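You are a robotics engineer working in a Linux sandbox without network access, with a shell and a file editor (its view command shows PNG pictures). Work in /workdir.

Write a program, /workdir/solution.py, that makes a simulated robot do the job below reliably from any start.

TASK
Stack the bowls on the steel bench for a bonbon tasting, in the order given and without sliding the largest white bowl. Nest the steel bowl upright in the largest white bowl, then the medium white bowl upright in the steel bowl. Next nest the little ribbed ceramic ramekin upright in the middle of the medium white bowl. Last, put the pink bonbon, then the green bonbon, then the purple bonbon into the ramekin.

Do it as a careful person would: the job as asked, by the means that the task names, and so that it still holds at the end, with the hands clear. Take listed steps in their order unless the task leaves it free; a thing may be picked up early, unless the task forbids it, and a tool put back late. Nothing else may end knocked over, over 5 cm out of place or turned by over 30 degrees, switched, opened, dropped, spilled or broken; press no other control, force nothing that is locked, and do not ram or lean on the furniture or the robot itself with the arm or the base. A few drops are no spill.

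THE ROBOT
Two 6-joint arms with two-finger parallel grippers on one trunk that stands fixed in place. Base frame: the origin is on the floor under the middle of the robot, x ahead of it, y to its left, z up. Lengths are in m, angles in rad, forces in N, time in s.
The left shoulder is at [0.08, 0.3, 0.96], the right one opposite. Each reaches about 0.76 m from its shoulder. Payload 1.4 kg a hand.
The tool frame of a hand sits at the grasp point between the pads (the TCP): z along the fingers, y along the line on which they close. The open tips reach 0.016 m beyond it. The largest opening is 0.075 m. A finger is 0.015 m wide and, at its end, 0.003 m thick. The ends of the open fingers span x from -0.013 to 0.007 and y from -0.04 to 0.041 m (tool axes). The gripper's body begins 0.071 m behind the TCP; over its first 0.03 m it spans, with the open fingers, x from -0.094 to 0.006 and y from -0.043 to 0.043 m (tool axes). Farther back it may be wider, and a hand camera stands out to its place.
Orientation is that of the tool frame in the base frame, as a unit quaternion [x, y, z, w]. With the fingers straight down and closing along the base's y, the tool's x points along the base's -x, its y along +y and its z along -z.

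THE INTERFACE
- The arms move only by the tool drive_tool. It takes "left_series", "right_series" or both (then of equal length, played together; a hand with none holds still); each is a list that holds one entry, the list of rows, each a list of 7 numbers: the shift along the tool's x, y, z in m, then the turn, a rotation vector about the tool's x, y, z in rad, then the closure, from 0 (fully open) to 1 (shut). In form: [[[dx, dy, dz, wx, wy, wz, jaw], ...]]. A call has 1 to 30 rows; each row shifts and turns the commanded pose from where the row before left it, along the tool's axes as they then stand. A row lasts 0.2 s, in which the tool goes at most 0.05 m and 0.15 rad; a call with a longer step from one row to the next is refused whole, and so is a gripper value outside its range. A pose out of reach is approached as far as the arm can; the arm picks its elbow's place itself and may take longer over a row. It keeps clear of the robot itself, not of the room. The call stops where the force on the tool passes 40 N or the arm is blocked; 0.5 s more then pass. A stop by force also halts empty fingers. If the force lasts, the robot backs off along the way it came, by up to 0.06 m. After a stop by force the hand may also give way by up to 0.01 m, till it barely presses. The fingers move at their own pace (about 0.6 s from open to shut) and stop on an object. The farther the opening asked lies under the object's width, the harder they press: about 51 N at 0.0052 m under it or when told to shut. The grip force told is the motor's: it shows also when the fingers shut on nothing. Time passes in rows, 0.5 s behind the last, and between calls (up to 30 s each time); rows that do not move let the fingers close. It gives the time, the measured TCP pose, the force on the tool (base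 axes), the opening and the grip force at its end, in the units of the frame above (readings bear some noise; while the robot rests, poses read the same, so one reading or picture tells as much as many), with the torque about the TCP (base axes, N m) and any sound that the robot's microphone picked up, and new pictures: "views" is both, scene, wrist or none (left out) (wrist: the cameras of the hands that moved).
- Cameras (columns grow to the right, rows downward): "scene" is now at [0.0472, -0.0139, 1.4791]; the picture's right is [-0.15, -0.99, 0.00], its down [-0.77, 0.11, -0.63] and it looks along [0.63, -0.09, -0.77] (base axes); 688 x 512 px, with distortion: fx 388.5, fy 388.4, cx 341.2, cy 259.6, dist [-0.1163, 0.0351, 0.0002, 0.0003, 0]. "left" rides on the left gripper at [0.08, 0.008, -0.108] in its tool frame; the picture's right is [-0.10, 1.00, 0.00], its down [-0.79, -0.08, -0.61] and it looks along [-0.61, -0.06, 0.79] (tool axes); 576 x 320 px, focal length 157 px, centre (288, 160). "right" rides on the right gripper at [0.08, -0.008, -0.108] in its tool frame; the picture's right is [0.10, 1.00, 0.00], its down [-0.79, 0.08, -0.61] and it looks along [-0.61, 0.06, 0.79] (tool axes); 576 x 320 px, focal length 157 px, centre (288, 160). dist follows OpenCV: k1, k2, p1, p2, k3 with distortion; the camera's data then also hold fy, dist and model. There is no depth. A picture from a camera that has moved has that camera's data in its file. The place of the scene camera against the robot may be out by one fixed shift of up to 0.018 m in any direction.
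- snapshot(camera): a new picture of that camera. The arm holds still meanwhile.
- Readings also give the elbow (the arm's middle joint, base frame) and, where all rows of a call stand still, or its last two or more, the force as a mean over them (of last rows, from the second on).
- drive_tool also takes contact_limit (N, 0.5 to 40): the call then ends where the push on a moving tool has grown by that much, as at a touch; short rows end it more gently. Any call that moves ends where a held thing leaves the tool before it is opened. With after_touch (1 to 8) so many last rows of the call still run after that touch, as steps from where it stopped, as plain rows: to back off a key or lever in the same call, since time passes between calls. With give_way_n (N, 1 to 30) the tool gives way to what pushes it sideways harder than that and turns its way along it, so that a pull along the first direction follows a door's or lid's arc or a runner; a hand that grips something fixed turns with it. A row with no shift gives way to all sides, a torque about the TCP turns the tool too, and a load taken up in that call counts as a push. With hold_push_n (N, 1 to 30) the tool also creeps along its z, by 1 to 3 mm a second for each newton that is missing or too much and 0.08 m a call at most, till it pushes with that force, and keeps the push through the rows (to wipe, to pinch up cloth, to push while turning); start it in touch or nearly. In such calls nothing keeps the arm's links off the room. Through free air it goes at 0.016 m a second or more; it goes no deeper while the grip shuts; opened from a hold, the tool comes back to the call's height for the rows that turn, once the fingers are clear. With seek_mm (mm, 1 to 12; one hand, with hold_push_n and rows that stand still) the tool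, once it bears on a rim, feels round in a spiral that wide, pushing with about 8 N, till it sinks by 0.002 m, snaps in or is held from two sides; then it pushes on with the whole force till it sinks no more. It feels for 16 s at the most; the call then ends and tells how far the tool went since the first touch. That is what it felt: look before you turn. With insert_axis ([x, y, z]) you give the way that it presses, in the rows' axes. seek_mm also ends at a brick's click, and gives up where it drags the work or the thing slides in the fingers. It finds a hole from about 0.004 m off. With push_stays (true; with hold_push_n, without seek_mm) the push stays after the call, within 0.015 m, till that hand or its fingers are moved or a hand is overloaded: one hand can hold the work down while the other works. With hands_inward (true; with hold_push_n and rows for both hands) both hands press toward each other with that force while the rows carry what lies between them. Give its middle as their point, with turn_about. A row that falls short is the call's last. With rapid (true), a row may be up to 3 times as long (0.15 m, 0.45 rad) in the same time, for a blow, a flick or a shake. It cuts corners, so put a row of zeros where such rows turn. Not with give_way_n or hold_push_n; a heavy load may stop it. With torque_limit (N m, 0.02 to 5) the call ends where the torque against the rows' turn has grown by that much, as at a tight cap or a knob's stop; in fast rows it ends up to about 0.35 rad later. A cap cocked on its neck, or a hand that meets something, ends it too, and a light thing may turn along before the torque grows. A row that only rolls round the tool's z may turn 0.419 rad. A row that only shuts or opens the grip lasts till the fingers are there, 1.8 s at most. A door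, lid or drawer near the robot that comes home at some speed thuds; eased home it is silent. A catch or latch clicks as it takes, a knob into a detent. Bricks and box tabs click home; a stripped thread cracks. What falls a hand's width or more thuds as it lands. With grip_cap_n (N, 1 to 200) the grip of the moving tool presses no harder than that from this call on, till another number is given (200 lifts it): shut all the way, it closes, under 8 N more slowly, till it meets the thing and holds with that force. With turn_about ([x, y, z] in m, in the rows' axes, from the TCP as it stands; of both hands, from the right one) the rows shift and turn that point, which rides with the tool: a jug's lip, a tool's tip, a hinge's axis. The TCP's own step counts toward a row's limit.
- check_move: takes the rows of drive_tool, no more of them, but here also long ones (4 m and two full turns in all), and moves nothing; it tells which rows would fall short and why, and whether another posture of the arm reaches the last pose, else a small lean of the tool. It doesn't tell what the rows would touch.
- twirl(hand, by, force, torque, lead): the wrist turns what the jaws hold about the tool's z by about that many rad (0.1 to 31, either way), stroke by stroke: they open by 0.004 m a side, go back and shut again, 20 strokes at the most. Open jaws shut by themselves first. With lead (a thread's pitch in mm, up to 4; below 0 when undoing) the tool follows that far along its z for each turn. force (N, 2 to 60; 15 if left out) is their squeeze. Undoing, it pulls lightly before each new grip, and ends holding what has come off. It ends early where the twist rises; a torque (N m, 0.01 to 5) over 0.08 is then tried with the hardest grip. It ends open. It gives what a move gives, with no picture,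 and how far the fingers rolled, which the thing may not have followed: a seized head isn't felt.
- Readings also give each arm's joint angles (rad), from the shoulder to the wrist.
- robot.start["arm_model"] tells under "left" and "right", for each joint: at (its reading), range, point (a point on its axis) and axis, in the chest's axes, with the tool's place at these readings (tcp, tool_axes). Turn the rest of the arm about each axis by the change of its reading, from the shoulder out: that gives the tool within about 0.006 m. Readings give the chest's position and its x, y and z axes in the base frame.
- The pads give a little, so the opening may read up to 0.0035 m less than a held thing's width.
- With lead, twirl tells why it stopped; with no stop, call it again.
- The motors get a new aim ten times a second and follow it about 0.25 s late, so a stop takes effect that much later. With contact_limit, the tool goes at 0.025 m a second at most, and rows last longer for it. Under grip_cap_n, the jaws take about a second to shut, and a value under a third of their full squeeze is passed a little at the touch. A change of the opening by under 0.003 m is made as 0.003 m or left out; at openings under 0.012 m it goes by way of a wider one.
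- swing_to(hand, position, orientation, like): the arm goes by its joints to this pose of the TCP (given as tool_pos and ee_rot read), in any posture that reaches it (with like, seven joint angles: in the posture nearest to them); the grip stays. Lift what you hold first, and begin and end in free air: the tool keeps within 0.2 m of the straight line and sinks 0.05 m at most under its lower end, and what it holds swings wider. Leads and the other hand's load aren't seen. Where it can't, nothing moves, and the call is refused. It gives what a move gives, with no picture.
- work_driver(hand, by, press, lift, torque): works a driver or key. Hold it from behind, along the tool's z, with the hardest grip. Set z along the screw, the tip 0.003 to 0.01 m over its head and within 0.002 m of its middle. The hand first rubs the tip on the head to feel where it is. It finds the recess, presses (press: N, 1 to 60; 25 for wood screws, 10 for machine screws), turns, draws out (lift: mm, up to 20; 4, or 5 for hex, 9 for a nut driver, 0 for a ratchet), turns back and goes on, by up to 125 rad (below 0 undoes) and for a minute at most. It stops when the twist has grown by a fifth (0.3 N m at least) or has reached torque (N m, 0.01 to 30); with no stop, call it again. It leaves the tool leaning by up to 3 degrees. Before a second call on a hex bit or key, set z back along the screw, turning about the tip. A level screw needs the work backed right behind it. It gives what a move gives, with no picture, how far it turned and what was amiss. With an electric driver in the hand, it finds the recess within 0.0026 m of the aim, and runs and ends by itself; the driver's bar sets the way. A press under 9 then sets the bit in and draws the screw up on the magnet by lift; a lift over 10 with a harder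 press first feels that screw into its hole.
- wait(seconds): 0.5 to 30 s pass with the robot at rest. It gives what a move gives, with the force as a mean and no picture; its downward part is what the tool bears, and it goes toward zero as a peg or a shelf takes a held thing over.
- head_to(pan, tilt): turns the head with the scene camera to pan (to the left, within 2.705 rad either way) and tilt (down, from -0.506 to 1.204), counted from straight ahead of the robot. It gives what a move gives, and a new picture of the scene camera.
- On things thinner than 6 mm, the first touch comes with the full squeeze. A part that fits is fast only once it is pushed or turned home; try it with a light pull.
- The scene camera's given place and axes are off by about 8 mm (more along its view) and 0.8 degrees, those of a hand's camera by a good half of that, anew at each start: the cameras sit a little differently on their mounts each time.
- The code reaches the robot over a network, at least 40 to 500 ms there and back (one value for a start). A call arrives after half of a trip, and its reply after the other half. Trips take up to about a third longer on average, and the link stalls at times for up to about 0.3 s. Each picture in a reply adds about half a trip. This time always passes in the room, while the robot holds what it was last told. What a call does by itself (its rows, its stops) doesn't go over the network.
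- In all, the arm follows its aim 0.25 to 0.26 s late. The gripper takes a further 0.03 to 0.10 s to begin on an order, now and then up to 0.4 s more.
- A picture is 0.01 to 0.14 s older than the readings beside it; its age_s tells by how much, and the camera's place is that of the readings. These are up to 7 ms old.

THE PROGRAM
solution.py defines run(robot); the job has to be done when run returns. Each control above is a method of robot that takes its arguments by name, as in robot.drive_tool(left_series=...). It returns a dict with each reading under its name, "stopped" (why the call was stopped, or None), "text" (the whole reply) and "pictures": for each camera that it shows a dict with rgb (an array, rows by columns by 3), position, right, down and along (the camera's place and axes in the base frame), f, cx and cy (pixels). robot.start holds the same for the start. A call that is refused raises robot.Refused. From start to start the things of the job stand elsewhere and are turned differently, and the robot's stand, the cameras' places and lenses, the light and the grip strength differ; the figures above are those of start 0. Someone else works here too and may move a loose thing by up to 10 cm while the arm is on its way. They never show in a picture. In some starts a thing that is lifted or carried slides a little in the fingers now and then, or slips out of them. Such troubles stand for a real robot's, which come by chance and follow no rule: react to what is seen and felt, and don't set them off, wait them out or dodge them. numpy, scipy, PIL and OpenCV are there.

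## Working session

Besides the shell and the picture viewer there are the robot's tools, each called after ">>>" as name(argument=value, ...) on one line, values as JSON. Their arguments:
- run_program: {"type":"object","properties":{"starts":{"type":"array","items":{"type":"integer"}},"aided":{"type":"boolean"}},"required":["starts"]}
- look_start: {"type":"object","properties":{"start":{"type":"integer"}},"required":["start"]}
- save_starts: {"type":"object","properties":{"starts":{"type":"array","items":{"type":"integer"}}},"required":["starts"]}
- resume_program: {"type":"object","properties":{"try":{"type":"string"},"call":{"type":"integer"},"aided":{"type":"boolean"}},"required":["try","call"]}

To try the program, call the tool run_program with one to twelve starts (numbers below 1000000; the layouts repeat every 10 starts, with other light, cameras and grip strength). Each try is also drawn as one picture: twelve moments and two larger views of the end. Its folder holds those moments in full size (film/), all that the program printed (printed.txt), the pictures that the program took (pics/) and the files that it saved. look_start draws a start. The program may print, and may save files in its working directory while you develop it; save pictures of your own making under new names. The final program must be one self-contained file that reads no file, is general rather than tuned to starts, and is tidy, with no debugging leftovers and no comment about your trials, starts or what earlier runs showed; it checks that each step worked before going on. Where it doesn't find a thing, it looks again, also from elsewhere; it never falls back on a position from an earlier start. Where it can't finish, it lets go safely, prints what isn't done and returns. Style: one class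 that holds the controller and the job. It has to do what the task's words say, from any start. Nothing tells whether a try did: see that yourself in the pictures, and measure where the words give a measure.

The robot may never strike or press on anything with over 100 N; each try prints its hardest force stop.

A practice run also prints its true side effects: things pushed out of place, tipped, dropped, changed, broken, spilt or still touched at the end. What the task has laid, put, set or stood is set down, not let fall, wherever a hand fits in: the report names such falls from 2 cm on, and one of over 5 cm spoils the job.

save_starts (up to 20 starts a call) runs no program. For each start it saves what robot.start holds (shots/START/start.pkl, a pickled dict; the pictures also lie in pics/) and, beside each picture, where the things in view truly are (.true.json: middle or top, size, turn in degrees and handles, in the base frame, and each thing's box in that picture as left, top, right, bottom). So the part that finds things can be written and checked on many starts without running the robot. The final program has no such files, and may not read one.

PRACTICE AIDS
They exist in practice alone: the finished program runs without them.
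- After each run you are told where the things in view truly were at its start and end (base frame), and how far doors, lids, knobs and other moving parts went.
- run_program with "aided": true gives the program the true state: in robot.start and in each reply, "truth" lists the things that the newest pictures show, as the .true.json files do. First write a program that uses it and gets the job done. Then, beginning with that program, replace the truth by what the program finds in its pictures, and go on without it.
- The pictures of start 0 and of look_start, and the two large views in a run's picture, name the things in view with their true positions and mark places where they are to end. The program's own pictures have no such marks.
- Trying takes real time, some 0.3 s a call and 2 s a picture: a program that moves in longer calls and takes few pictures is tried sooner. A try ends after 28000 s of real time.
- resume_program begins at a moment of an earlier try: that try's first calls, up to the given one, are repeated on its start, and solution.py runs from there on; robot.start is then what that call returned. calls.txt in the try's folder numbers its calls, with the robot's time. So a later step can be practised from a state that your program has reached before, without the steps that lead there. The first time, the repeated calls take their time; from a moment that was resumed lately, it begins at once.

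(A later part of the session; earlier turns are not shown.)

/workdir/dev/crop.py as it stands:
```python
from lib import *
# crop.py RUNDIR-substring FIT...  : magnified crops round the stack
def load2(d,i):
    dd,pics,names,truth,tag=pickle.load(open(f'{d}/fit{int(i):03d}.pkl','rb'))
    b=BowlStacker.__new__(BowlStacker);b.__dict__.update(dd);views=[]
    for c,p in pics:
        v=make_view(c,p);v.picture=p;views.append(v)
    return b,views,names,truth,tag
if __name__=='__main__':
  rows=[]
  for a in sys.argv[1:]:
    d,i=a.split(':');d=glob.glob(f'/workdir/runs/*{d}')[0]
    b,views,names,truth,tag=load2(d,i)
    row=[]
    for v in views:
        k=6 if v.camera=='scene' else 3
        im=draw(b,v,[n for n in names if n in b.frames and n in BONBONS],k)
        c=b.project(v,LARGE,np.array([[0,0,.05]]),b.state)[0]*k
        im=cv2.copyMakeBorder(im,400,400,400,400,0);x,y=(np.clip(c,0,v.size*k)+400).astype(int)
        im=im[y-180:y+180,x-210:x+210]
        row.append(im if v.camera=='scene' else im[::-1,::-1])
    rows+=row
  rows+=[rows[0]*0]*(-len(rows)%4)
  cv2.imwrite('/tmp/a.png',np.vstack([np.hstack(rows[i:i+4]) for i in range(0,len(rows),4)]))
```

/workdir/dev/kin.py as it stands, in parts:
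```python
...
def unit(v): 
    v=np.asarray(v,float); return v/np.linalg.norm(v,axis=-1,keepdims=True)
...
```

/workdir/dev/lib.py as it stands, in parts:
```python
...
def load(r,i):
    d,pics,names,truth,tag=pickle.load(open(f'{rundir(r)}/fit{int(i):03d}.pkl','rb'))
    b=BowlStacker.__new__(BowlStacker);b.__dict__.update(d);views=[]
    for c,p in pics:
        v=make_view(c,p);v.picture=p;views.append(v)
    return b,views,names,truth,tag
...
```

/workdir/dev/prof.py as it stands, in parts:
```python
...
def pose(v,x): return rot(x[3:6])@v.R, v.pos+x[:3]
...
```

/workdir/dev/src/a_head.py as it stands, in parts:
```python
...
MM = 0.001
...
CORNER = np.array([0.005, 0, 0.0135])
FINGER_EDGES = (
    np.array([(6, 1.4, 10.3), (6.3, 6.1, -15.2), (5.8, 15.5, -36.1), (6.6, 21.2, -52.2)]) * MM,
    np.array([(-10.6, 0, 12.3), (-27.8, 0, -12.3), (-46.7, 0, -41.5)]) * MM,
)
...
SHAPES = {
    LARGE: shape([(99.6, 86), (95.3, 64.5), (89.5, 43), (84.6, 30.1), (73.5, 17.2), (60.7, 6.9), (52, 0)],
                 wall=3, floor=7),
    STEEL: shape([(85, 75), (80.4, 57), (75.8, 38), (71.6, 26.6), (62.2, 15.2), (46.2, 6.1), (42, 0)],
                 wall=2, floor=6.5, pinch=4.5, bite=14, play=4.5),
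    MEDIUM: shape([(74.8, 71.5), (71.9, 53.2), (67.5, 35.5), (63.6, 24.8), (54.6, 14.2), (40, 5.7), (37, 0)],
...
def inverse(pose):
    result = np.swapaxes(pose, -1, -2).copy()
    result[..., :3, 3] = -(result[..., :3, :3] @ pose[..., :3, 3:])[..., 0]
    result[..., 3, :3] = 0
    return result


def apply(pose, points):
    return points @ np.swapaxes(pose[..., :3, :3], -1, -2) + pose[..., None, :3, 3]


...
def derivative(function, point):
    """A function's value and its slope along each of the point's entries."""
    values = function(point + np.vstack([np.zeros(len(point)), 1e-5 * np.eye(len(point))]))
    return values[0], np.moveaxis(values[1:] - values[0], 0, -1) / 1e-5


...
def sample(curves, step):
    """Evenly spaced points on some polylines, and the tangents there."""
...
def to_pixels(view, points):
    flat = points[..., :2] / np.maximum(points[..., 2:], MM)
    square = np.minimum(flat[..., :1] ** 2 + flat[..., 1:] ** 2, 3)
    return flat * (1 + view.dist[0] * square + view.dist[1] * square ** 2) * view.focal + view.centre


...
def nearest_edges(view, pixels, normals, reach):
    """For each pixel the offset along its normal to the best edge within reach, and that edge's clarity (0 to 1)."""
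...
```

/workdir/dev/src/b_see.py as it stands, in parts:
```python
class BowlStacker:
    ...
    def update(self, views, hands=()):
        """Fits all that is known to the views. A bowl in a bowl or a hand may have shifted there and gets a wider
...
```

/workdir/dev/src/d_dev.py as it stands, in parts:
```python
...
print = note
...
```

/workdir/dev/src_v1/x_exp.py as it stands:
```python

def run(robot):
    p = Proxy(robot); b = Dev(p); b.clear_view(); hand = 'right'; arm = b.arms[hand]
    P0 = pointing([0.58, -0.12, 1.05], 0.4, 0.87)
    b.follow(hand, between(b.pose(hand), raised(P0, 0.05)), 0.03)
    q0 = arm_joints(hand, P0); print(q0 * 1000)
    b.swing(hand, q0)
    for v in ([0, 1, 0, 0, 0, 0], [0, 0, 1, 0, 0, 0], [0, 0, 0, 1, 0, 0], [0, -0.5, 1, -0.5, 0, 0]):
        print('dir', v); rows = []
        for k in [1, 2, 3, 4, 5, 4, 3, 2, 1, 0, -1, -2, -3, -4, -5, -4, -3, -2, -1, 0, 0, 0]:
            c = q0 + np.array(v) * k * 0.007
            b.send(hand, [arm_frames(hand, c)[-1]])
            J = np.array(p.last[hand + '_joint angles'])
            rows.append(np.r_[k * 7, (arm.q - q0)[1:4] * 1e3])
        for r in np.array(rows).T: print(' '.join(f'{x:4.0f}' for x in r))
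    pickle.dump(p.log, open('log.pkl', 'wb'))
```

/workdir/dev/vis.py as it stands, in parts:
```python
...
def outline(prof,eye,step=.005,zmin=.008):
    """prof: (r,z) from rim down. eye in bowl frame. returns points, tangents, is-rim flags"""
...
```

View /tmp/a.png

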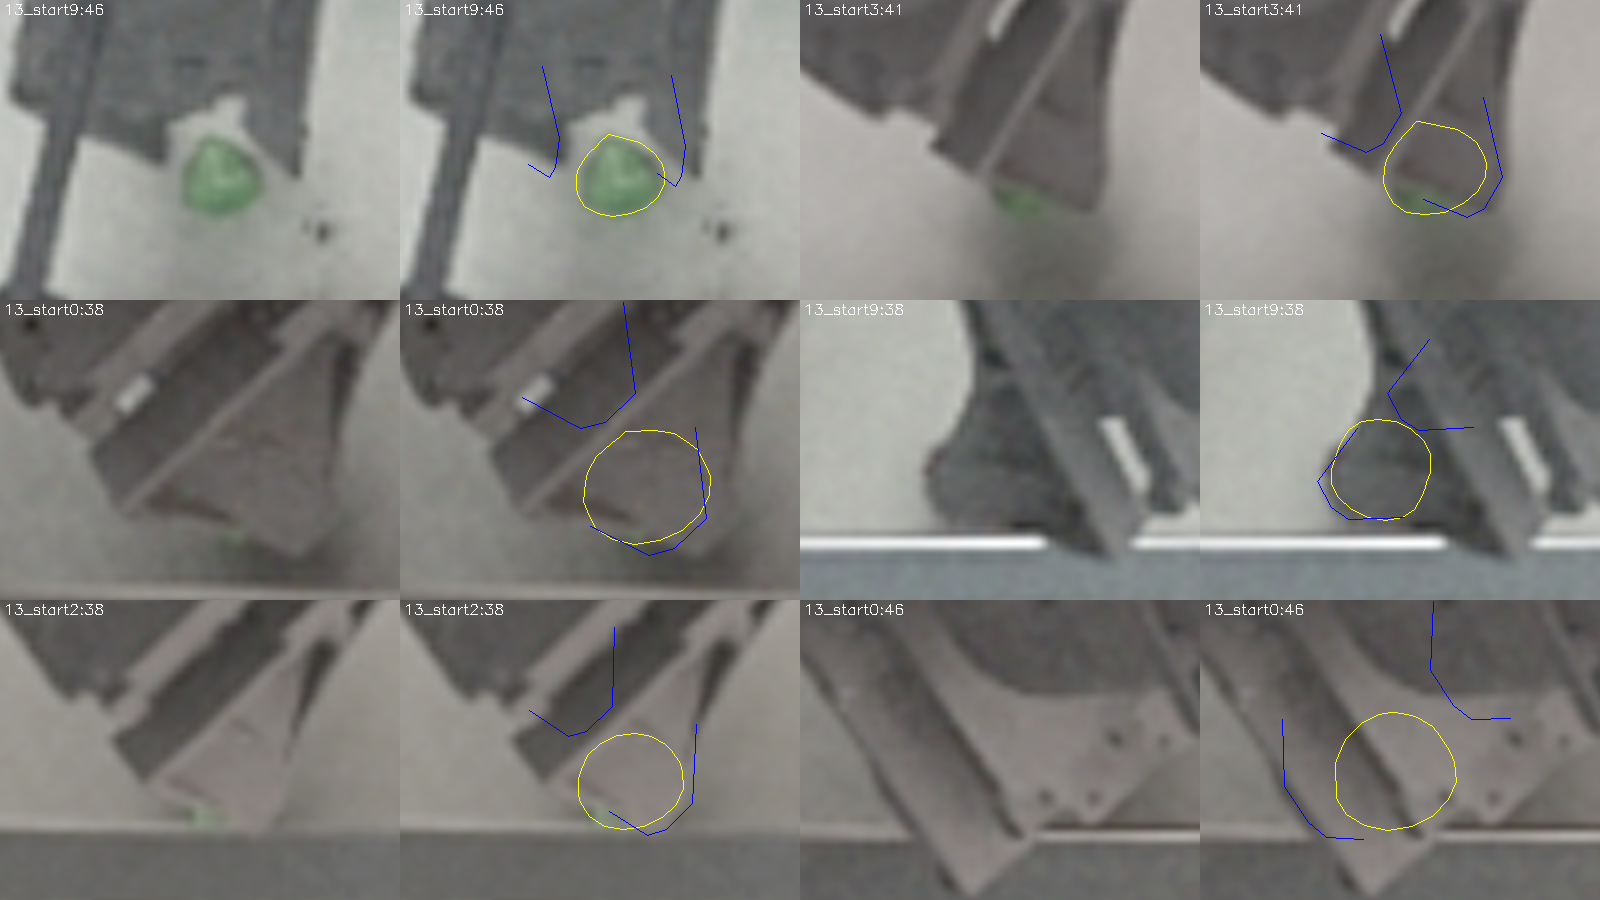

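```bash
cd /workdir/dev; for s in 1 7; do grep -E "TAKE.*bonbon|CLOSED IN|jaws . (12|20)\.0" ../runs/013_start$s/dev.txt | sed 's/.*s\] *//' | paste - - - | tail -14| cut -c1-150; done; grep -A24 "fit79 " ../runs/013_start1/dev.txt | cut -c1-200;  grep -A22 "fit83 " ../runs/013_start8/dev.txt | cut -c1-200
```

```text
CLOSED IN along 0.4 side 1.5 up -1.0	CLOSED IN along -0.6 side -1.2 up -0.6	CLOSED IN along -1.1 side 0.9 up 1.7
TAKE right pink bonbon pitch 44 gape 0.046	CLOSED IN along 0.0 side -0.4 up 3.3	jaws r 12.0 -> 26.5 F 6.9 moved [ 0.1  0.1 -0.0]
TAKE left green bonbon pitch 28 gape 0.046	TAKE left green bonbon pitch 28 gape 0.046	CLOSED IN along -0.9 side 1.2 up 1.0
jaws l 20.0 -> 26.5 F 4.9 moved [-0.4 -0.5  0.2]	TAKE right green bonbon pitch 48 gape 0.046	CLOSED IN along 1.0 side -1.3 up -0.9
jaws r 20.0 -> 25.3 F 6.0 moved [0.3 0.3 0.4]	TAKE left purple bonbon pitch 36 gape 0.046	CLOSED IN along 1.7 side 0.6 up -0.3
jaws l 20.0 -> 21.4 F 6.4 moved [ 3.2 -1.2  6.0]	TAKE left purple bonbon pitch 36 gape 0.046	CLOSED IN along 1.1 side 0.1 up 0.3
jaws l 20.0 -> 24.4 F 4.8 moved [ 1.0 -0.5  2.1]	TAKE right purple bonbon pitch 44 gape 0.046	CLOSED IN along 1.2 side -1.3 up 1.1
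jaws r 20.0 -> 18.4 F 0.0 moved [0.3 0.4 1.0]	TAKE right purple bonbon pitch 44 gape 0.046	CLOSED IN along 1.6 side -0.7 up -0.1
jaws r 20.0 -> 19.1 F 1.0 moved [0.9 0.9 2.1]	TAKE right purple bonbon pitch 44 gape 0.046	CLOSED IN along 1.4 side -0.7 up -0.7
jaws r 20.0 -> 19.3 F 0.4 moved [1.6 2.1 1.0]	TAKE right purple bonbon pitch 44 gape 0.046	CLOSED IN along 1.5 side 0.0 up -0.8
jaws r 20.0 -> 21.4 F 0.2 moved [-0.8  1.7  1.6]	TAKE right purple bonbon pitch 44 gape 0.046	CLOSED IN along 0.3 side -0.2 up -0.5
jaws r 20.0 -> 18.4 F 0.3 moved [2.6 1.7 2.3]	TAKE right purple bonbon pitch 44 gape 0.046	CLOSED IN along 1.8 side -0.3 up -0.8
jaws r 20.0 -> 18.6 F 0.5 moved [1.9 1.5 2.5]		
CLOSED IN along 2.1 side -0.4 up 0.6	CLOSED IN along -0.0 side 0.3 up 0.4	CLOSED IN along -0.6 side 0.1 up -1.5
TAKE right pink bonbon pitch 48 gape 0.046	CLOSED IN along 0.4 side -1.4 up 3.4	jaws r 12.0 -> 27.6 F 3.7 moved [ 0.4  0.0 -0.3]
TAKE left green bonbon pitch 48 gape 0.046	CLOSED IN along 1.0 side 1.4 up -1.7	jaws l 20.0 -> 22.0 F 7.3 moved [0.5 0.2 0.3]
TAKE left green bonbon pitch 48 gape 0.046	CLOSED IN along 1.9 side 1.0 up -0.8	jaws l 20.0 -> 22.0 F 6.9 moved [ 0.0  0.0 -0.1]
TAKE left green bonbon pitch 40 gape 0.046	CLOSED IN along -1.6 side -1.2 up 2.1	jaws l 20.0 -> 19.2 F 0.1 moved [0.4 0.0 0.3]
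TAKE left green bonbon pitch 40 gape 0.046	CLOSED IN along -0.8 side -0.1 up 0.9	jaws l 20.0 -> 21.3 F 8.8 moved [ 0.5 -0.4 -0.4]
TAKE left green bonbon pitch 40 gape 0.046	CLOSED IN along -1.2 side -0.8 up -0.0	jaws l 20.0 -> 21.0 F 9.0 moved [ 0.6 -0.2 -0.0]
TAKE left green bonbon pitch 40 gape 0.046	CLOSED IN along -1.0 side 0.1 up -1.3	jaws l 20.0 -> 26.2 F 4.9 moved [0.5 0.3 0.1]
TAKE right purple bonbon pitch 48 gape 0.046	CLOSED IN along 1.9 side 1.9 up 3.4	jaws r 20.0 -> 20.6 F 0.0 moved [ 2.3  1.0 -0.6]
TAKE right purple bonbon pitch 48 gape 0.046	CLOSED IN along 1.7 side -0.2 up -0.6	jaws r 20.0 -> 18.9 F 0.7 moved [0.5 3.0 2.7]
TAKE right purple bonbon pitch 48 gape 0.046	CLOSED IN along 0.4 side -0.2 up -0.5	jaws r 20.0 -> 21.0 F 0.1 moved [1.0 1.5 2.5]
TAKE right purple bonbon pitch 44 gape 0.046	CLOSED IN along 0.6 side 1.2 up -0.5	jaws r 20.0 -> 26.2 F 3.8 moved [0.3 0.4 1.2]
[381   654s]   fit79 lar -/73 med -/53 pur 100/100 | pur err [-3.3 -4.0  0.1] tilt 0/0 rel [-123.0   90.0  -34.0] lar [688.0 -60.0]
[383   658s]     move r to [560.2  30.7 945.5] miss [-0.8 -1.2  1.6] 0.1deg lean 0 calls 2 bias [ 2 -1  2 -4 -1 -3]
[385   658s]   fit80 lar -/65 pur -/100 | pur err [-3.6 -4.0  0.1] tilt 0/0 rel [-123.0   90.0  -34.0] lar [688.0 -60.0]
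[386   661s]     move r to [564.1  35.6 922.2] miss [-0.4 -0.4  0.8] 0.4deg lean 0 calls 1 bias [ 2  5 -7  3  1 -1]
[387   663s]     move r to [564.1  35.6 912.2] miss [ 0.2 -0.3  3.7] 0.1deg lean 0 calls 1 bias [ 3  5  0 -4  0 -1]
[388   664s]     ease, moved [ 0.3 -0.2  0.6]
[390   664s]   fit81 lar 50/83 ste 100/- pur -/100 | pur err [-4.0 -4.3  0.2] tilt 0/0 rel [-123.0   90.0  -34.0] lar [688.0 -60.0]
[390   664s]     CLOSED IN along 1.6 side -0.7 up -0.1
[391   668s]     jaws r 20.0 -> 19.1 F 1.0 moved [0.9 0.9 2.1]
[392   670s]     ease, moved [ 1.0 -0.8  0.5]
[393   671s]     jaws r 46.0 -> 45.8 F 0.1 moved [-0.7  0.3  0.9]
[393   671s]     let go, moved [ 0.3 -0.5  1.4]
The right hand has no good grip on the purple bonbon.
[393   671s] GO ON
[394   672s]     move r to [560.6  30.8 958.8] miss [ 0.3 -1.2 -2.5] 0.3deg lean 0 calls 1 bias [ 1 -1 -2  1 -1  0]
[396   683s]     move r to [ 250.0 -550.0 1100.0] miss [ 0.1 -0.4  0.7] 0.3deg lean 0 calls 2 bias [ 0 -4  3 -3 -4  0]
[397   683s]   fit82 lar 89 ste 76 med 86 ram 69 pin 100 gre 0x GONE
[397   683s]   fit83 lar 89 ste 75 med 88 ram 72 pin 100 pur 100 | pur err [-4.3 -4.0  0.1] tilt 0/0 rel [-125.0   85.0  -34.0] lar [688.0 -60.0]
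[397   683s] PEER in_bowls right
[399   693s]     move r to [ 675.6  -53.0 1090.4] miss [-1.8 -0.6  2.9] 0.3deg lean 28 calls 2 bias [ 0  0  3 -7 -2 -3]
[401   693s]   fit84 lar 94/89 ste 58/73 med 92/74 ram -/90 pin 100/100 pur 100/100 | pur err [-2.3 -4.4  0.0] tilt 0/0 rel [-125.0   85.0  -34.0] lar [688.0 -60.0]
[401   693s]   fit85 lar 94/87 ste 58/76 med 92/74 ram -/90 pin 100/100 gre 0x/0x pur 100/100 | pur err [-2.0 -4.6 -0.0] tilt 0/0 rel [-125.0   85.0  -34.0] lar [688.0 -60.0]
[403   704s]     move r to [ 250.0 -550.0 1100.0] miss [ 1.5 -1.9 -1.7] 0.3deg lean 0 calls 2 bias [ 0 -3  2 -2 -3 -5]
[403   704s] TAKE right purple bonbon pitch 44 gape 0.046
[404   706s]     jaws r 46.0 -> 45.8 F 0.0 moved [ 0.0 -0.1  0.1]
[418   739s]   fit83 lar -/56 ste -/29x med -/72 pur 100/100 | pur err [-2.4  0.9 -0.7] tilt 0/0 rel [-77.0 141.0 -33.0] lar [645.0 -89.0]
[420   744s]     move r to [564.7  42.3 944.9] miss [ 0.0 -1.0  2.0] 0.5deg lean 0 calls 2 bias [ 2  3 -4 -3 -1  6]
[422   744s]   fit84 lar 100/86 pur -/100 | pur err [-1.0  2.4 -0.8] tilt 0/0 rel [-77.0 141.0 -33.0] lar [645.0 -89.0]
[424   749s]     move r to [570.6  48.1 921.7] miss [ 0.0 -1.2 -0.2] 0.2deg lean 0 calls 2 bias [ 3  7 -7  3 -1  6]
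[425   750s]     move r to [570.6  48.1 911.7] miss [ 0.2 -0.2  5.5] 0.3deg lean 0 calls 1 bias [ 3 10 -3 -1 -2  5]
[426   751s]     ease, moved [ 0.2 -0.1  1.1]
[428   751s]   fit85 lar 100/77 ste 90/- med 80/- pur -/100 | pur err [-0.9  2.8 -0.9] tilt 0/0 rel [-77.0 141.0 -33.0] lar [645.0 -89.0]
[428   751s]     CLOSED IN along -1.4 side -1.2 up 2.1
[429   755s]     jaws r 20.0 -> 21.4 F 0.1 moved [1.0 0.8 0.8]
[430   757s]     ease, moved [ 0.4 -0.2  0.2]
[431   758s]     jaws r 46.0 -> 46.4 F 0.0 moved [-0.0  0.1  0.0]
[431   758s]     let go, moved [ 0.4 -0.1  0.2]
The right hand has no good grip on the purple bonbon.
[431   758s] GO ON
[432   760s]     move r to [565.4  40.9 957.7] miss [ 0.7 -0.6 -3.4] 0.4deg lean 0 calls 1 bias [ 0 -2 -3  3 -2 -2]
[434   770s]     move r to [ 250.0 -550.0 1100.0] miss [ 1.0 -0.2 -1.6] 0.3deg lean 0 calls 2 bias [ 0 -4 -4  4  0 -2]
[435   770s]   fit86 lar 96 ste 83 med 81 ram 76 pin 100 gre 100
[435   770s]   fit87 lar 96 ste 83 med 78 ram 76 pin 100 gre 100 pur 100 | pur err [-2.2  0.5 -0.7] tilt 0/0 rel [-77.0 141.0 -33.0] lar [645.0 -89.0]
[435   770s] TAKE right purple bonbon pitch 48 gape 0.046
[436   775s]     jaws r 46.0 -> 46.4 F 0.0 moved [-0.0 -0.2  0.2]
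[438   785s]     move r to [558.2  35.4 983.9] miss [-0.4 -0.1 -0.3] 0.5deg lean 0 calls 2 bias [ 0 -9  8 -6  1 -1]
[440   785s]   fit88 lar -/75 ste -/45 med -/77 pur 100/100 | pur err [-2.2  0.6 -0.8] tilt 0/0 rel [-77.0 141.0 -33.0] lar [645.0 -89.0]
[442   790s]     move r to [564.8  41.9 944.9] miss [0.2 0.1 2.2] 0.4deg lean 0 calls 2 bias [ 1 -4  5 -4  0  1]
```

```bash
cd /workdir/dev; ls ../runs/011_start1*/ | head -30; cat src/x_exp.py; for f in ../runs/011_start1[0-3]/dev.txt; do grep -c . $f; done
```

```text
../runs/011_start10/:
calls.txt
dev.txt
film.png
fit000.pkl
fit001.pkl
fit002.pkl
fit003.pkl
fit004.pkl
fit005.pkl
fit006.pkl
fit007.pkl
fit008.pkl
fit009.pkl
fit010.pkl
fit011.pkl
fit012.pkl
fit013.pkl
fit014.pkl
fit015.pkl
fit016.pkl
fit017.pkl
fit018.pkl
fit019.pkl
fit020.pkl
fit021.pkl
fit022.pkl
fit023.pkl
fit024.pkl
fit025.pkl

class Exp(Dev):
    def grip_at(s, hand, name, pitch):
        for p in np.radians(np.arange(pitch, 66, 3)):
            cos, sin = np.cos(p), np.sin(p)
            x, z = -sin * Z - cos * Y, -cos * Z + sin * Y
            g = from_axes(x, np.cross(z, x), z, 3 * MM * Z) @ rigid(shift=-CORNER)
            c, g = s.rate_takes(hand, name, s.pose(name), g[None])
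            if c[0] < 1.6 or np.isfinite(c[0]) and p > 0.9: return raised(g[0], -3 * MM), np.degrees(p)
        raise RuntimeError('no grip')
    def trial(s, hand, name, pitch, e, h0, cap, to):
        arm = s.arms[hand]; s.tag = name
        g0, pitch = s.grip_at(hand, name, pitch)
        ahead = unit(g0[:3, 2] * [1, 1, 0]); g = rigid(shift=e * MM * ahead + h0 * MM * Z) @ g0
        s.set_jaws(hand, 0.046)
        s.travel(hand, backed_off(s.pose(name) @ g, 0.07)); s.look(hand, name)
        s.move(hand, backed_off(s.pose(name) @ g, 0.03), 1, 0.015); s.look(hand, name)
        s.move(hand, raised(s.pose(name) @ g, (8 - h0) * MM), 2); s.look(hand, name)
        b = arm.bias.copy(); s.move(hand, s.pose(name) @ g, 0); arm.bias = b
        s.look(hand, name); f = s.nfit - 1
        def rel():
            c = apply(s.pose(hand), CORNER[None])[0] - s.place_of(name)
            return np.array([c @ ahead, c @ np.cross(Z, ahead), c[2]]) * 1e3
        r0 = rel(); t0 = s.robot.truth[name]
        s.set_jaws(hand, to * MM, cap); r1 = rel(); o1, F1 = arm.opening * 1e3, s.robot.last[hand + '_gripper_force']
        s.send(hand, [arm.command] * 5); o2, F2 = arm.opening * 1e3, s.robot.last[hand + '_gripper_force']
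        here = s.pose(hand); lost = False
        try: s.move(hand, raised(here, 0.015), 0)
        except RuntimeError: lost = True
        s.snapshot(hand); t1 = s.robot.truth[name]
        o3, F3 = arm.opening * 1e3, s.robot.last[hand + '_gripper_force']
        note(f'TRIAL {name[:3]} {hand[0]} f{f} pitch {pitch:.0f} e {e} h0 {h0} cap {cap} rel {r0[0]:.1f} {r0[1]:.1f} {r0[2]:.1f} d {r1[0]-r0[0]:.1f} {r1[2]-r0[2]:.1f} o {o1:.1f} {o2:.1f} {o3:.1f} F {F1} {F2} {F3} up {(t1["centre"][2]-t0["centre"][2])*1e3:.0f} mv {(np.array(t1["centre"])-t0["centre"])@ahead*1e3:.0f} yaw {(t0["yaw"]-np.degrees(np.arctan2(ahead[1],ahead[0])))%360:.0f} tilt {t0["tilt"]} {t1["tilt"]} lost {int(lost)}')
        b = arm.bias.copy(); s.move(hand, here, 0); arm.bias = b
        s.set_jaws(hand, 0.046)
        s.move(hand, backed_off(s.pose(hand), 0.05), 0, 0.02)
        s.doubt(name, 0, np.array([0.006, 0.006, 0]))
    def work(s):
        s.clear_view(); s.survey()
        T = s.robot.truth; k = [(.594,-.348),(.711,-.399),(.687,-.357),(.675,-.392),(.625,-.5),(.582,-.401),(.677,-.273),(.707,-.208),(.722,-.327),(.648,-.429)]
        k = int(np.argmin(np.linalg.norm(np.array(k) - T[STEEL]['centre'][:2], axis=1))); rnd = np.random.default_rng(k)
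        s.calibrate('left')
        for i in range(13):
            name = PURPLE if i < 10 else GREEN
            try:
                if name not in s.frames: s.withdraw(); s.survey()
                if name not in s.frames or s.place_of(name)[0] < 0.505: continue
                s.trial('left', name, [16, 48, 32][(i + k) % 3], [-8, -4, 0, 4][rnd.integers(4)], [-4, 2][rnd.integers(2)], [5, 9][rnd.integers(2)], 19)
            except (RuntimeError, s.robot.Refused) as e:
                note('ERR', e); s.attempt(lambda: s.move('left', backed_off(s.pose('left'), 0.05), 0))
        s.calibrate('right')
        s.trial('right', PINK, 32, 0, 2, [10, 13, 16, 19, 22, 26, 30, 36, 44, 200][k], 0)
        s.withdraw()
Dev = Exp
188
214
211
213
```

```bash
cd /workdir/dev; for s in 10 11 12 13 14 15 16 17 18 19; do grep -h "TRIAL pur" ../runs/011_start$s/dev.txt | sed "s/TRIAL pur l/s$s/"; done | awk '{p=$4; b=(p<28)?1:(p<42)?2:3; print b,$12,$0}' | sort -k1,1n -k2,2g | awk '{printf "%s %s p%s h0=%s c%s al%5s up%5s d %4s %4s o%s F%-4s up%s mv%s\n",$3,$4,$6,$10,$12,$14,$16,$18,$19,$21,$25,$29,$31}' | pr -2 -t -w 160
```

```text
s13 f18 p16 h0=-4 c5 al -5.9 up	 2.6 d -0.6  2.7 o23.8 F13.2 up13 mv0		s17 f26 p28 h0=-4 c9 al	 4.8 up	 2.5 d	0.6 -0.3 o21.7 F9.6  up13 mv-1
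s18 f33 p25 h0=2 c5 al -5.5 up	6.0 d  1.9  5.0 o19.8 F0.1  up0 mv9		s16 f42 p32 h0=-4 c9 al	 4.9 up	 2.4 d	1.9 -0.7 o20.5 F1.0  up0 mv-2
s16 f6 p16 h0=2 c9 al -2.7 up  3.6 d -0.1  0.5 o26.2 F11.9 up17 mv2		s17 f22 p32 h0=-4 c5 al	 5.0 up	 3.0 d	1.5 -0.1 o19.1 F0.1  up0 mv-3
s12 f10 p19 h0=-4 c9 al -2.3 up	 2.5 d -0.1  1.8 o26.8 F6.1  up24 mv2		s14 f34 p41 h0=-4 c5 al	 5.1 up	 3.9 d	1.7  0.4 o19.1 F0.0  up0 mv-6
s16 f32 p16 h0=-4 c9 al -2.2 up	 3.8 d -0.0 -0.2 o26.0 F8.5  up14 mv-0		s18 f17 p32 h0=-4 c5 al	 5.3 up	 2.7 d -1.5  0.5 o18.3 F0.1  up0 mv-5
s15 f21 p16 h0=-4 c5 al -1.1 up	 4.6 d	3.2  2.1 o19.0 F0.1  up0 mv-6		s11 f10 p35 h0=-4 c5 al	 5.8 up	 1.8 d	3.1  0.1 o19.1 F0.0  up0 mv-1
s13 f41 p19 h0=-4 c9 al -0.7 up	 3.2 d	2.4  0.7 o25.0 F5.7  up0 mv-1		s12 f25 p48 h0=2 c5 al -8.7 up	1.9 d  1.6 -0.7 o18.7 F0.1  up0 mv9
s12 f33 p22 h0=-4 c5 al -0.3 up	 3.7 d	0.1  2.0 o24.7 F6.4  up18 mv0		s13 f10 p48 h0=-4 c9 al -8.7 up	 2.9 d	1.2 -0.3 o38.0 F6.5  up0 mv0
s15 f33 p16 h0=2 c5 al -0.0 up	4.9 d  0.5 -0.1 o26.2 F6.4  up7 mv-3		s11 f30 p48 h0=-4 c9 al -7.7 up	 1.3 d	1.1  0.1 o18.1 F0.4  up0 mv12
s10 f26 p16 h0=2 c5 al	1.5 up	5.8 d  0.0 -1.0 o25.7 F4.5  up13 mv1		s14 f26 p43 h0=2 c9 al -7.6 up	3.6 d  1.6  0.2 o18.9 F0.2  up0 mv15
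s17 f14 p25 h0=-4 c5 al	 4.9 up	 2.4 d	1.7  0.3 o19.4 F0.6  up0 mv-4		s18 f37 p48 h0=-4 c5 al -7.6 up	 1.9 d	1.2 -0.1 o20.1 F0.4  up0 mv7
s16 f46 p16 h0=2 c9 al	5.1 up	3.1 d  0.6  3.8 o19.6 F0.0  up0 mv-1		s15 f25 p48 h0=-4 c5 al -7.4 up	 3.9 d	2.4 -0.0 o18.7 F0.2  up0 mv13
s13 f6 p16 h0=-4 c5 al	5.2 up	3.9 d  1.2  0.0 o20.0 F0.1  up0 mv-3		s17 f30 p48 h0=-4 c9 al -6.6 up	 2.0 d	0.3  0.1 o41.4 F5.7  up0 mv0
s12 f21 p19 h0=-4 c9 al	 5.8 up	 2.7 d	2.7 -0.5 o19.3 F0.0  up0 mv-3		s14 f30 p48 h0=2 c5 al -6.3 up	4.2 d  1.2 -0.3 o18.2 F0.1  up0 mv11
s16 f19 p16 h0=-4 c9 al	 8.7 up	 6.2 d -2.6 -2.4 o18.7 F0.5  up0 mv-4		s13 f33 p48 h0=2 c9 al -4.3 up	3.4 d  1.8  1.1 o19.2 F0.1  up0 mv11
s15 f29 p32 h0=2 c5 al -7.7 up	4.7 d -0.1  0.2 o25.8 F5.3  up17 mv0		s15 f37 p48 h0=-4 c5 al -4.2 up	 3.2 d	1.0 -0.2 o26.2 F7.0  up9 mv-0
s15 f17 p32 h0=-4 c5 al -7.3 up	 4.5 d	0.1 -0.4 o41.1 F6.0  up0 mv0		s18 f25 p48 h0=-4 c5 al -3.7 up	 2.0 d	1.6  0.8 o26.7 F3.6  up8 mv1
s18 f41 p32 h0=2 c9 al -6.6 up	3.8 d -0.9  1.5 o25.8 F5.7  up14 mv-1		s11 f6 p48 h0=2 c9 al -3.6 up  2.5 d  0.8 -1.3 o19.0 F0.0  up0 mv21
s11 f22 p38 h0=2 c5 al -4.2 up	3.0 d  1.7  4.1 o19.0 F0.1  up0 mv15		s11 f18 p48 h0=2 c5 al -3.4 up	3.3 d  1.4 -1.9 o25.9 F7.3  up12 mv-1
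s16 f28 p32 h0=2 c9 al -4.1 up	3.7 d  1.3  1.2 o25.1 F7.5  up16 mv1		s17 f18 p48 h0=-4 c9 al -3.1 up	 1.9 d	1.5 -0.1 o36.0 F5.6  up0 mv0
s13 f37 p32 h0=-4 c9 al -3.3 up	 3.0 d	4.7  1.5 o24.3 F8.2  up16 mv5		s10 f7 p48 h0=-4 c5 al -2.8 up	3.0 d  0.3 -0.2 o40.8 F5.9  up0 mv0
s11 f26 p37 h0=2 c9 al -2.9 up	8.1 d  2.8 -3.4 o24.1 F6.3  up7 mv1		s17 f42 p48 h0=-4 c9 al -1.7 up	 2.4 d	3.5  1.6 o23.8 F11.4 up11 mv-2
s17 f34 p32 h0=-4 c5 al -2.3 up	 3.0 d	1.9  0.9 o24.8 F8.0  up12 mv-0		s10 f18 p48 h0=2 c9 al -0.5 up	3.1 d  0.4 -0.1 o26.7 F5.8  up12 mv-1
s17 f38 p28 h0=-4 c9 al -0.3 up	 2.7 d	3.7  0.2 o19.1 F0.7  up0 mv-8		s14 f22 p47 h0=2 c9 al	0.9 up	3.5 d  2.7  2.6 o17.0 F1.0  up0 mv-37
s15 f6 p32 h0=2 c5 al -0.2 up  4.5 d  1.0  0.2 o26.5 F4.6  up17 mv0		s12 f37 p48 h0=-4 c9 al	 1.2 up	 1.1 d	0.8  0.3 o24.5 F7.6  up7 mv-5
s10 f22 p32 h0=2 c9 al	0.3 up	4.0 d  1.2  1.1 o20.8 F8.1  up0 mv-4		s14 f18 p48 h0=-4 c5 al	 1.3 up	 3.2 d	2.2  3.7 o18.4 F0.0  up0 mv-5
s16 f15 p32 h0=-4 c5 al	 0.7 up	 3.1 d	1.4 -0.3 o23.5 F5.1  up12 mv-2		s14 f10 p50 h0=2 c9 al	1.5 up	4.6 d  1.5  1.7 o20.7 F0.1  up0 mv-5
s12 f41 p32 h0=2 c5 al	1.1 up	3.9 d -0.1 -2.6 o28.1 F4.4  up19 mv1		s13 f22 p48 h0=-4 c5 al	 1.7 up	 2.8 d	3.0  0.9 o24.0 F2.0  up0 mv-3
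s18 f29 p32 h0=-4 c9 al	 1.2 up	 2.5 d	1.8  1.1 o24.9 F6.7  up15 mv0		s14 f6 p48 h0=2 c9 al  2.2 up  3.0 d  1.7  1.5 o19.6 F0.0  up0 mv-7
s18 f6 p32 h0=-4 c5 al	1.2 up	3.2 d  0.8 -0.3 o19.2 F0.0  up0 mv-6		s18 f13 p48 h0=2 c9 al	2.8 up	2.9 d  0.6 -0.4 o20.1 F7.9  up8 mv-7
s18 f21 p28 h0=-4 c5 al	 2.9 up	 2.4 d -0.9  0.2 o23.1 F3.6  up14 mv-3		s17 f6 p48 h0=2 c9 al  4.3 up  2.7 d  1.4 -0.0 o21.5 F9.4  up11 mv-1
s11 f34 p41 h0=2 c9 al	3.6 up	1.3 d  0.5  0.2 o25.6 F7.7  up4 mv-2		s11 f38 p43 h0=-4 c5 al	 4.6 up	 1.3 d	1.9  0.9 o18.8 F0.0  up0 mv-5
s12 f6 p32 h0=-4 c5 al	4.1 up	1.5 d  1.2  0.2 o18.4 F0.0  up0 mv-6		s14 f42 p48 h0=2 c9 al	4.7 up	5.5 d  1.1  0.1 o18.2 F0.1  up0 mv-7
s15 f41 p32 h0=-4 c9 al	 4.1 up	 4.7 d -0.1 -0.5 o18.7 F0.6  up0 mv-4		s11 f42 p48 h0=-4 c5 al	 4.8 up	 1.2 d	0.5 -0.1 o25.6 F7.4  up13 mv1
s17 f10 p32 h0=2 c9 al	4.2 up	3.1 d  1.5 -0.3 o19.0 F0.0  up0 mv-3		s14 f14 p46 h0=-4 c5 al	 5.7 up	 2.9 d	2.1  0.2 o19.1 F0.0  up0 mv-3
s13 f14 p32 h0=2 c5 al	4.5 up	3.4 d  1.9 -0.2 o19.2 F0.0  up0 mv-3		s14 f38 p43 h0=-4 c5 al	 6.3 up	 4.0 d -0.3  2.0 o18.2 F0.0  up0 mv-4
s11 f14 p37 h0=2 c5 al	4.6 up	1.6 d  3.5 -0.1 o19.1 F0.2  up0 mv-2
```

```bash
cd /workdir/dev; cat > e11.py <<'E'
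from crop import *
import re
TR=[]
for s in range(10,20):
    for l in open(f'../runs/011_start{s}/dev.txt'):
        m=re.match(r'TRIAL (\S+) (.) f(\d+) pitch (\d+) e \S+ h0 (\S+) cap (\d+) rel (\S+) (\S+) (\S+) d (\S+) (\S+) o (\S+) \S+ \S+ F (\S+) .* up (\S+) mv (\S+) yaw (\S+)',l)
        if m and os.path.exists(f'../runs/011_start{s}/fit{int(m[3]):03d}.pkl'):
            TR.append(SimpleNamespace(s=s,name=m[1],h=m[2],f=int(m[3]),**dict(zip('p h0 cap al sd up d dz o F lift mv yaw'.split(),map(float,m.groups()[3:])))))
if __name__=='__main__':
    print(len(TR),Counter(t.name for t in TR))
    rows=[]
    for t in [t for t in TR if t.name==sys.argv[1]][::int(sys.argv[2])][:20]:
        dd,pics,names,truth,tag=pickle.load(open(f'../runs/011_start{t.s}/fit{t.f:03d}.pkl','rb'))
        im=pics[-1][1]['rgb'][::-1,::-1,::-1]
        c=(np.array([576,320])-[288,160]).astype(int)
        im=cv2.resize(im[125:185,238:338].copy(),None,fx=4,fy=4,interpolation=cv2.INTER_CUBIC)
        im=(255*(im/255)**.7).astype(np.uint8)
        cv2.putText(im,f's{t.s} f{t.f} p{t.p:.0f} al{t.al} o{t.o} mv{t.mv:.0f} y{t.yaw%60:.0f}',(3,14),0,.5,(0,255,255),1);rows.append(im)
    rows+=[rows[0]*0]*(-len(rows)%4)
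    cv2.imwrite('/tmp/a.png',np.vstack([np.hstack(rows[i:i+4]) for i in range(0,len(rows),4)]))
E
python e11.py pur 4
```

```text
103 Counter({'pur': 73, 'gre': 21, 'pin': 9})
```

View /tmp/a.png

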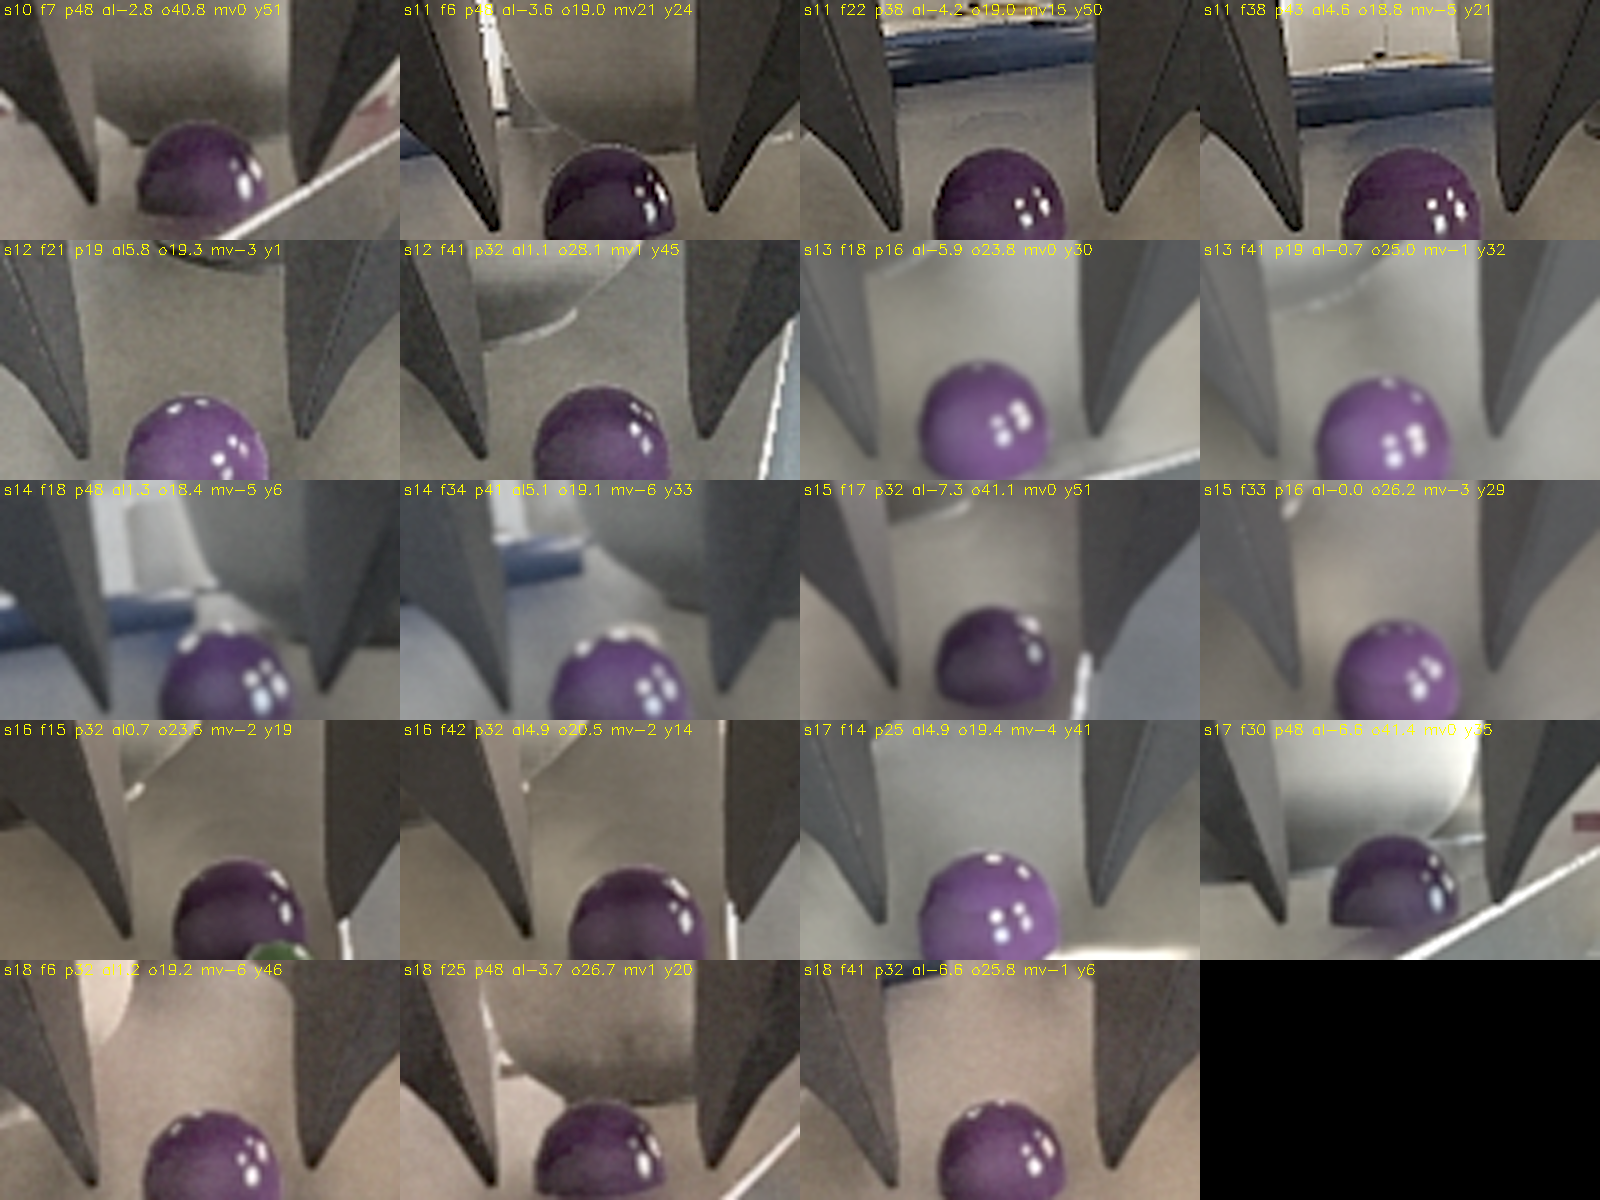

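```bash
cd /workdir/dev; cat > e12.py <<'E'
from e11 import *
def regrad(v,mode,sig=0.8):
    rgb=v.picture['rgb'].astype(np.float32)
    x={'sqrt':16*np.sqrt(rgb+8),'id':rgb*.8,'lin':(rgb/255)**2.2*255}[mode]
    soft=cv2.GaussianBlur(x,(0,0),sig);v.dx,v.dy=cv2.Sobel(soft,-1,1,0)/8,cv2.Sobel(soft,-1,0,1)/8
def fit3(v,T,pts,tan):
    # T: object pose in the camera frame; returns the fitted shift
    sh=np.zeros(3)
    for reach in 3,2.5,2,2,2:
        f=lambda s:to_pixels(v,apply(T,pts)+s[...,None,:])
        px,sl=derivative(f,sh);n=unit(to_pixels(v,apply(T,pts+tan*MM)+sh)-px)[:,::-1]*[1,-1]
        o,c=nearest_edges(v,px,n,reach);w=np.sqrt(c/(1+(o/0.4)**2)) if reach<2.5 else np.sqrt(c/(1+(o/1.)**2))
        J=np.einsum('nc,nck->nk',n,sl)
        sh=sh+np.linalg.lstsq(J*w[:,None],o*w,rcond=None)[0]
    return sh,np.median(np.abs(o))
if __name__=='__main__':
  out=[]
  for t in [t for t in TR if t.name=='pur']:
    b,views,names,truth,tag=load2(f'../runs/011_start{t.s}',t.f);v=views[-1];h='left'
    b.strays=[];b.update(views)
    C=inverse(b.pose(v.camera));Th=C@b.pose(h);Tb=C@b.pose(tag);ah=C[:3,:3]@unit(b.pose(h)[:3,2]*[1,1,0]);up=C[:3,2]
    e=[edge+Y*b.arms[h].opening/2 for edge in FINGER_EDGES];fp,ft=sample(e+[x*[1,-1,1] for x in e],0.0015)
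    bp,bt=outline(SHAPES[tag],inverse(Tb)[:3,3],0.0012)
    r={}
    rel=apply(Th,CORNER[None])[0]-Tb[:3,3];r['kf']=(rel@ah,rel@up)
    for mode in 'sqrt','id','lin':
        regrad(v,mode)
        a,ra=fit3(v,Th,fp,ft);c,rc=fit3(v,Tb,bp,bt)
        r[mode]=((rel+a-c)@ah,(rel+a-c)@up,a@ah,c@ah,ra*MM,rc*MM)
    t.r=r;t.op=b.arms[h].opening;out.append(t)
  pickle.dump(out,open('/tmp/e12.pkl','wb'))
E
time python e12.py; cat > e13.py <<'E'
import pickle,numpy as np,sys
out=pickle.load(open('/tmp/e12.pkl','rb'))
from scipy.optimize import minimize
for t in out: t.c=0 if t.o>22.5 and t.o<30 else None if t.o>=30 else np.sign(-t.mv) if t.mv else None
out=[t for t in out if t.c is not None]
from scipy.special import ndtr
for k in out[0].r:
    al=np.array([t.r[k][0] for t in out])*1e3;c=np.array([t.c for t in out]);p=np.array([t.p for t in out])
    def nll(x):
        lo=x[0]+x[1]*(p-40)/10;hi=x[2]+x[3]*(p-40)/10;a=ndtr((lo-al)/x[4]);b=ndtr((al-hi)/x[4])
        return -np.log(np.where(c<0,a,np.where(c>0,b,1-a-b)).clip(1e-3)).sum()
    r=min((minimize(nll,[np.median(al)-4+d,1,np.median(al)+d+2,0,2],method='Nelder-Mead') for d in(-2,0,2)),key=lambda r:r.fun);print(k,r.fun.round(1),r.x.round(1),'up mean/sd',np.round([f([t.r[k][1]*1e3 for t in out if t.h0<0]) for f in(np.mean,np.std)],1))
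if sys.argv[1:]:
  for t in sorted(out,key=lambda t:(t.p>42,t.r[sys.argv[1]][0])): print(t.s,t.f,t.p,'c',t.c,t.o,t.mv,np.round(t.r['kf'][0]*1e3,1),np.round(np.array(t.r[sys.argv[1]])*1e3,1),t.op)
E
python e13.py
```

```text
kf 30.6 [-5.4  1.5  1.6  0.1  2.3] up mean/sd [2.9 1. ]
sqrt 47.1 [-7.5  3.6  3.1 -0.5  6.3] up mean/sd [2.4 1.8]
id 47.1 [-6.5  3.8  3.7 -0.4  6.1] up mean/sd [2.  1.8]
lin 50.4 [-6.7  4.2  4.6 -0.4  7.3] up mean/sd [1.  1.9]
real	0m27.939s
user	0m27.918s
sys	0m0.325s
```

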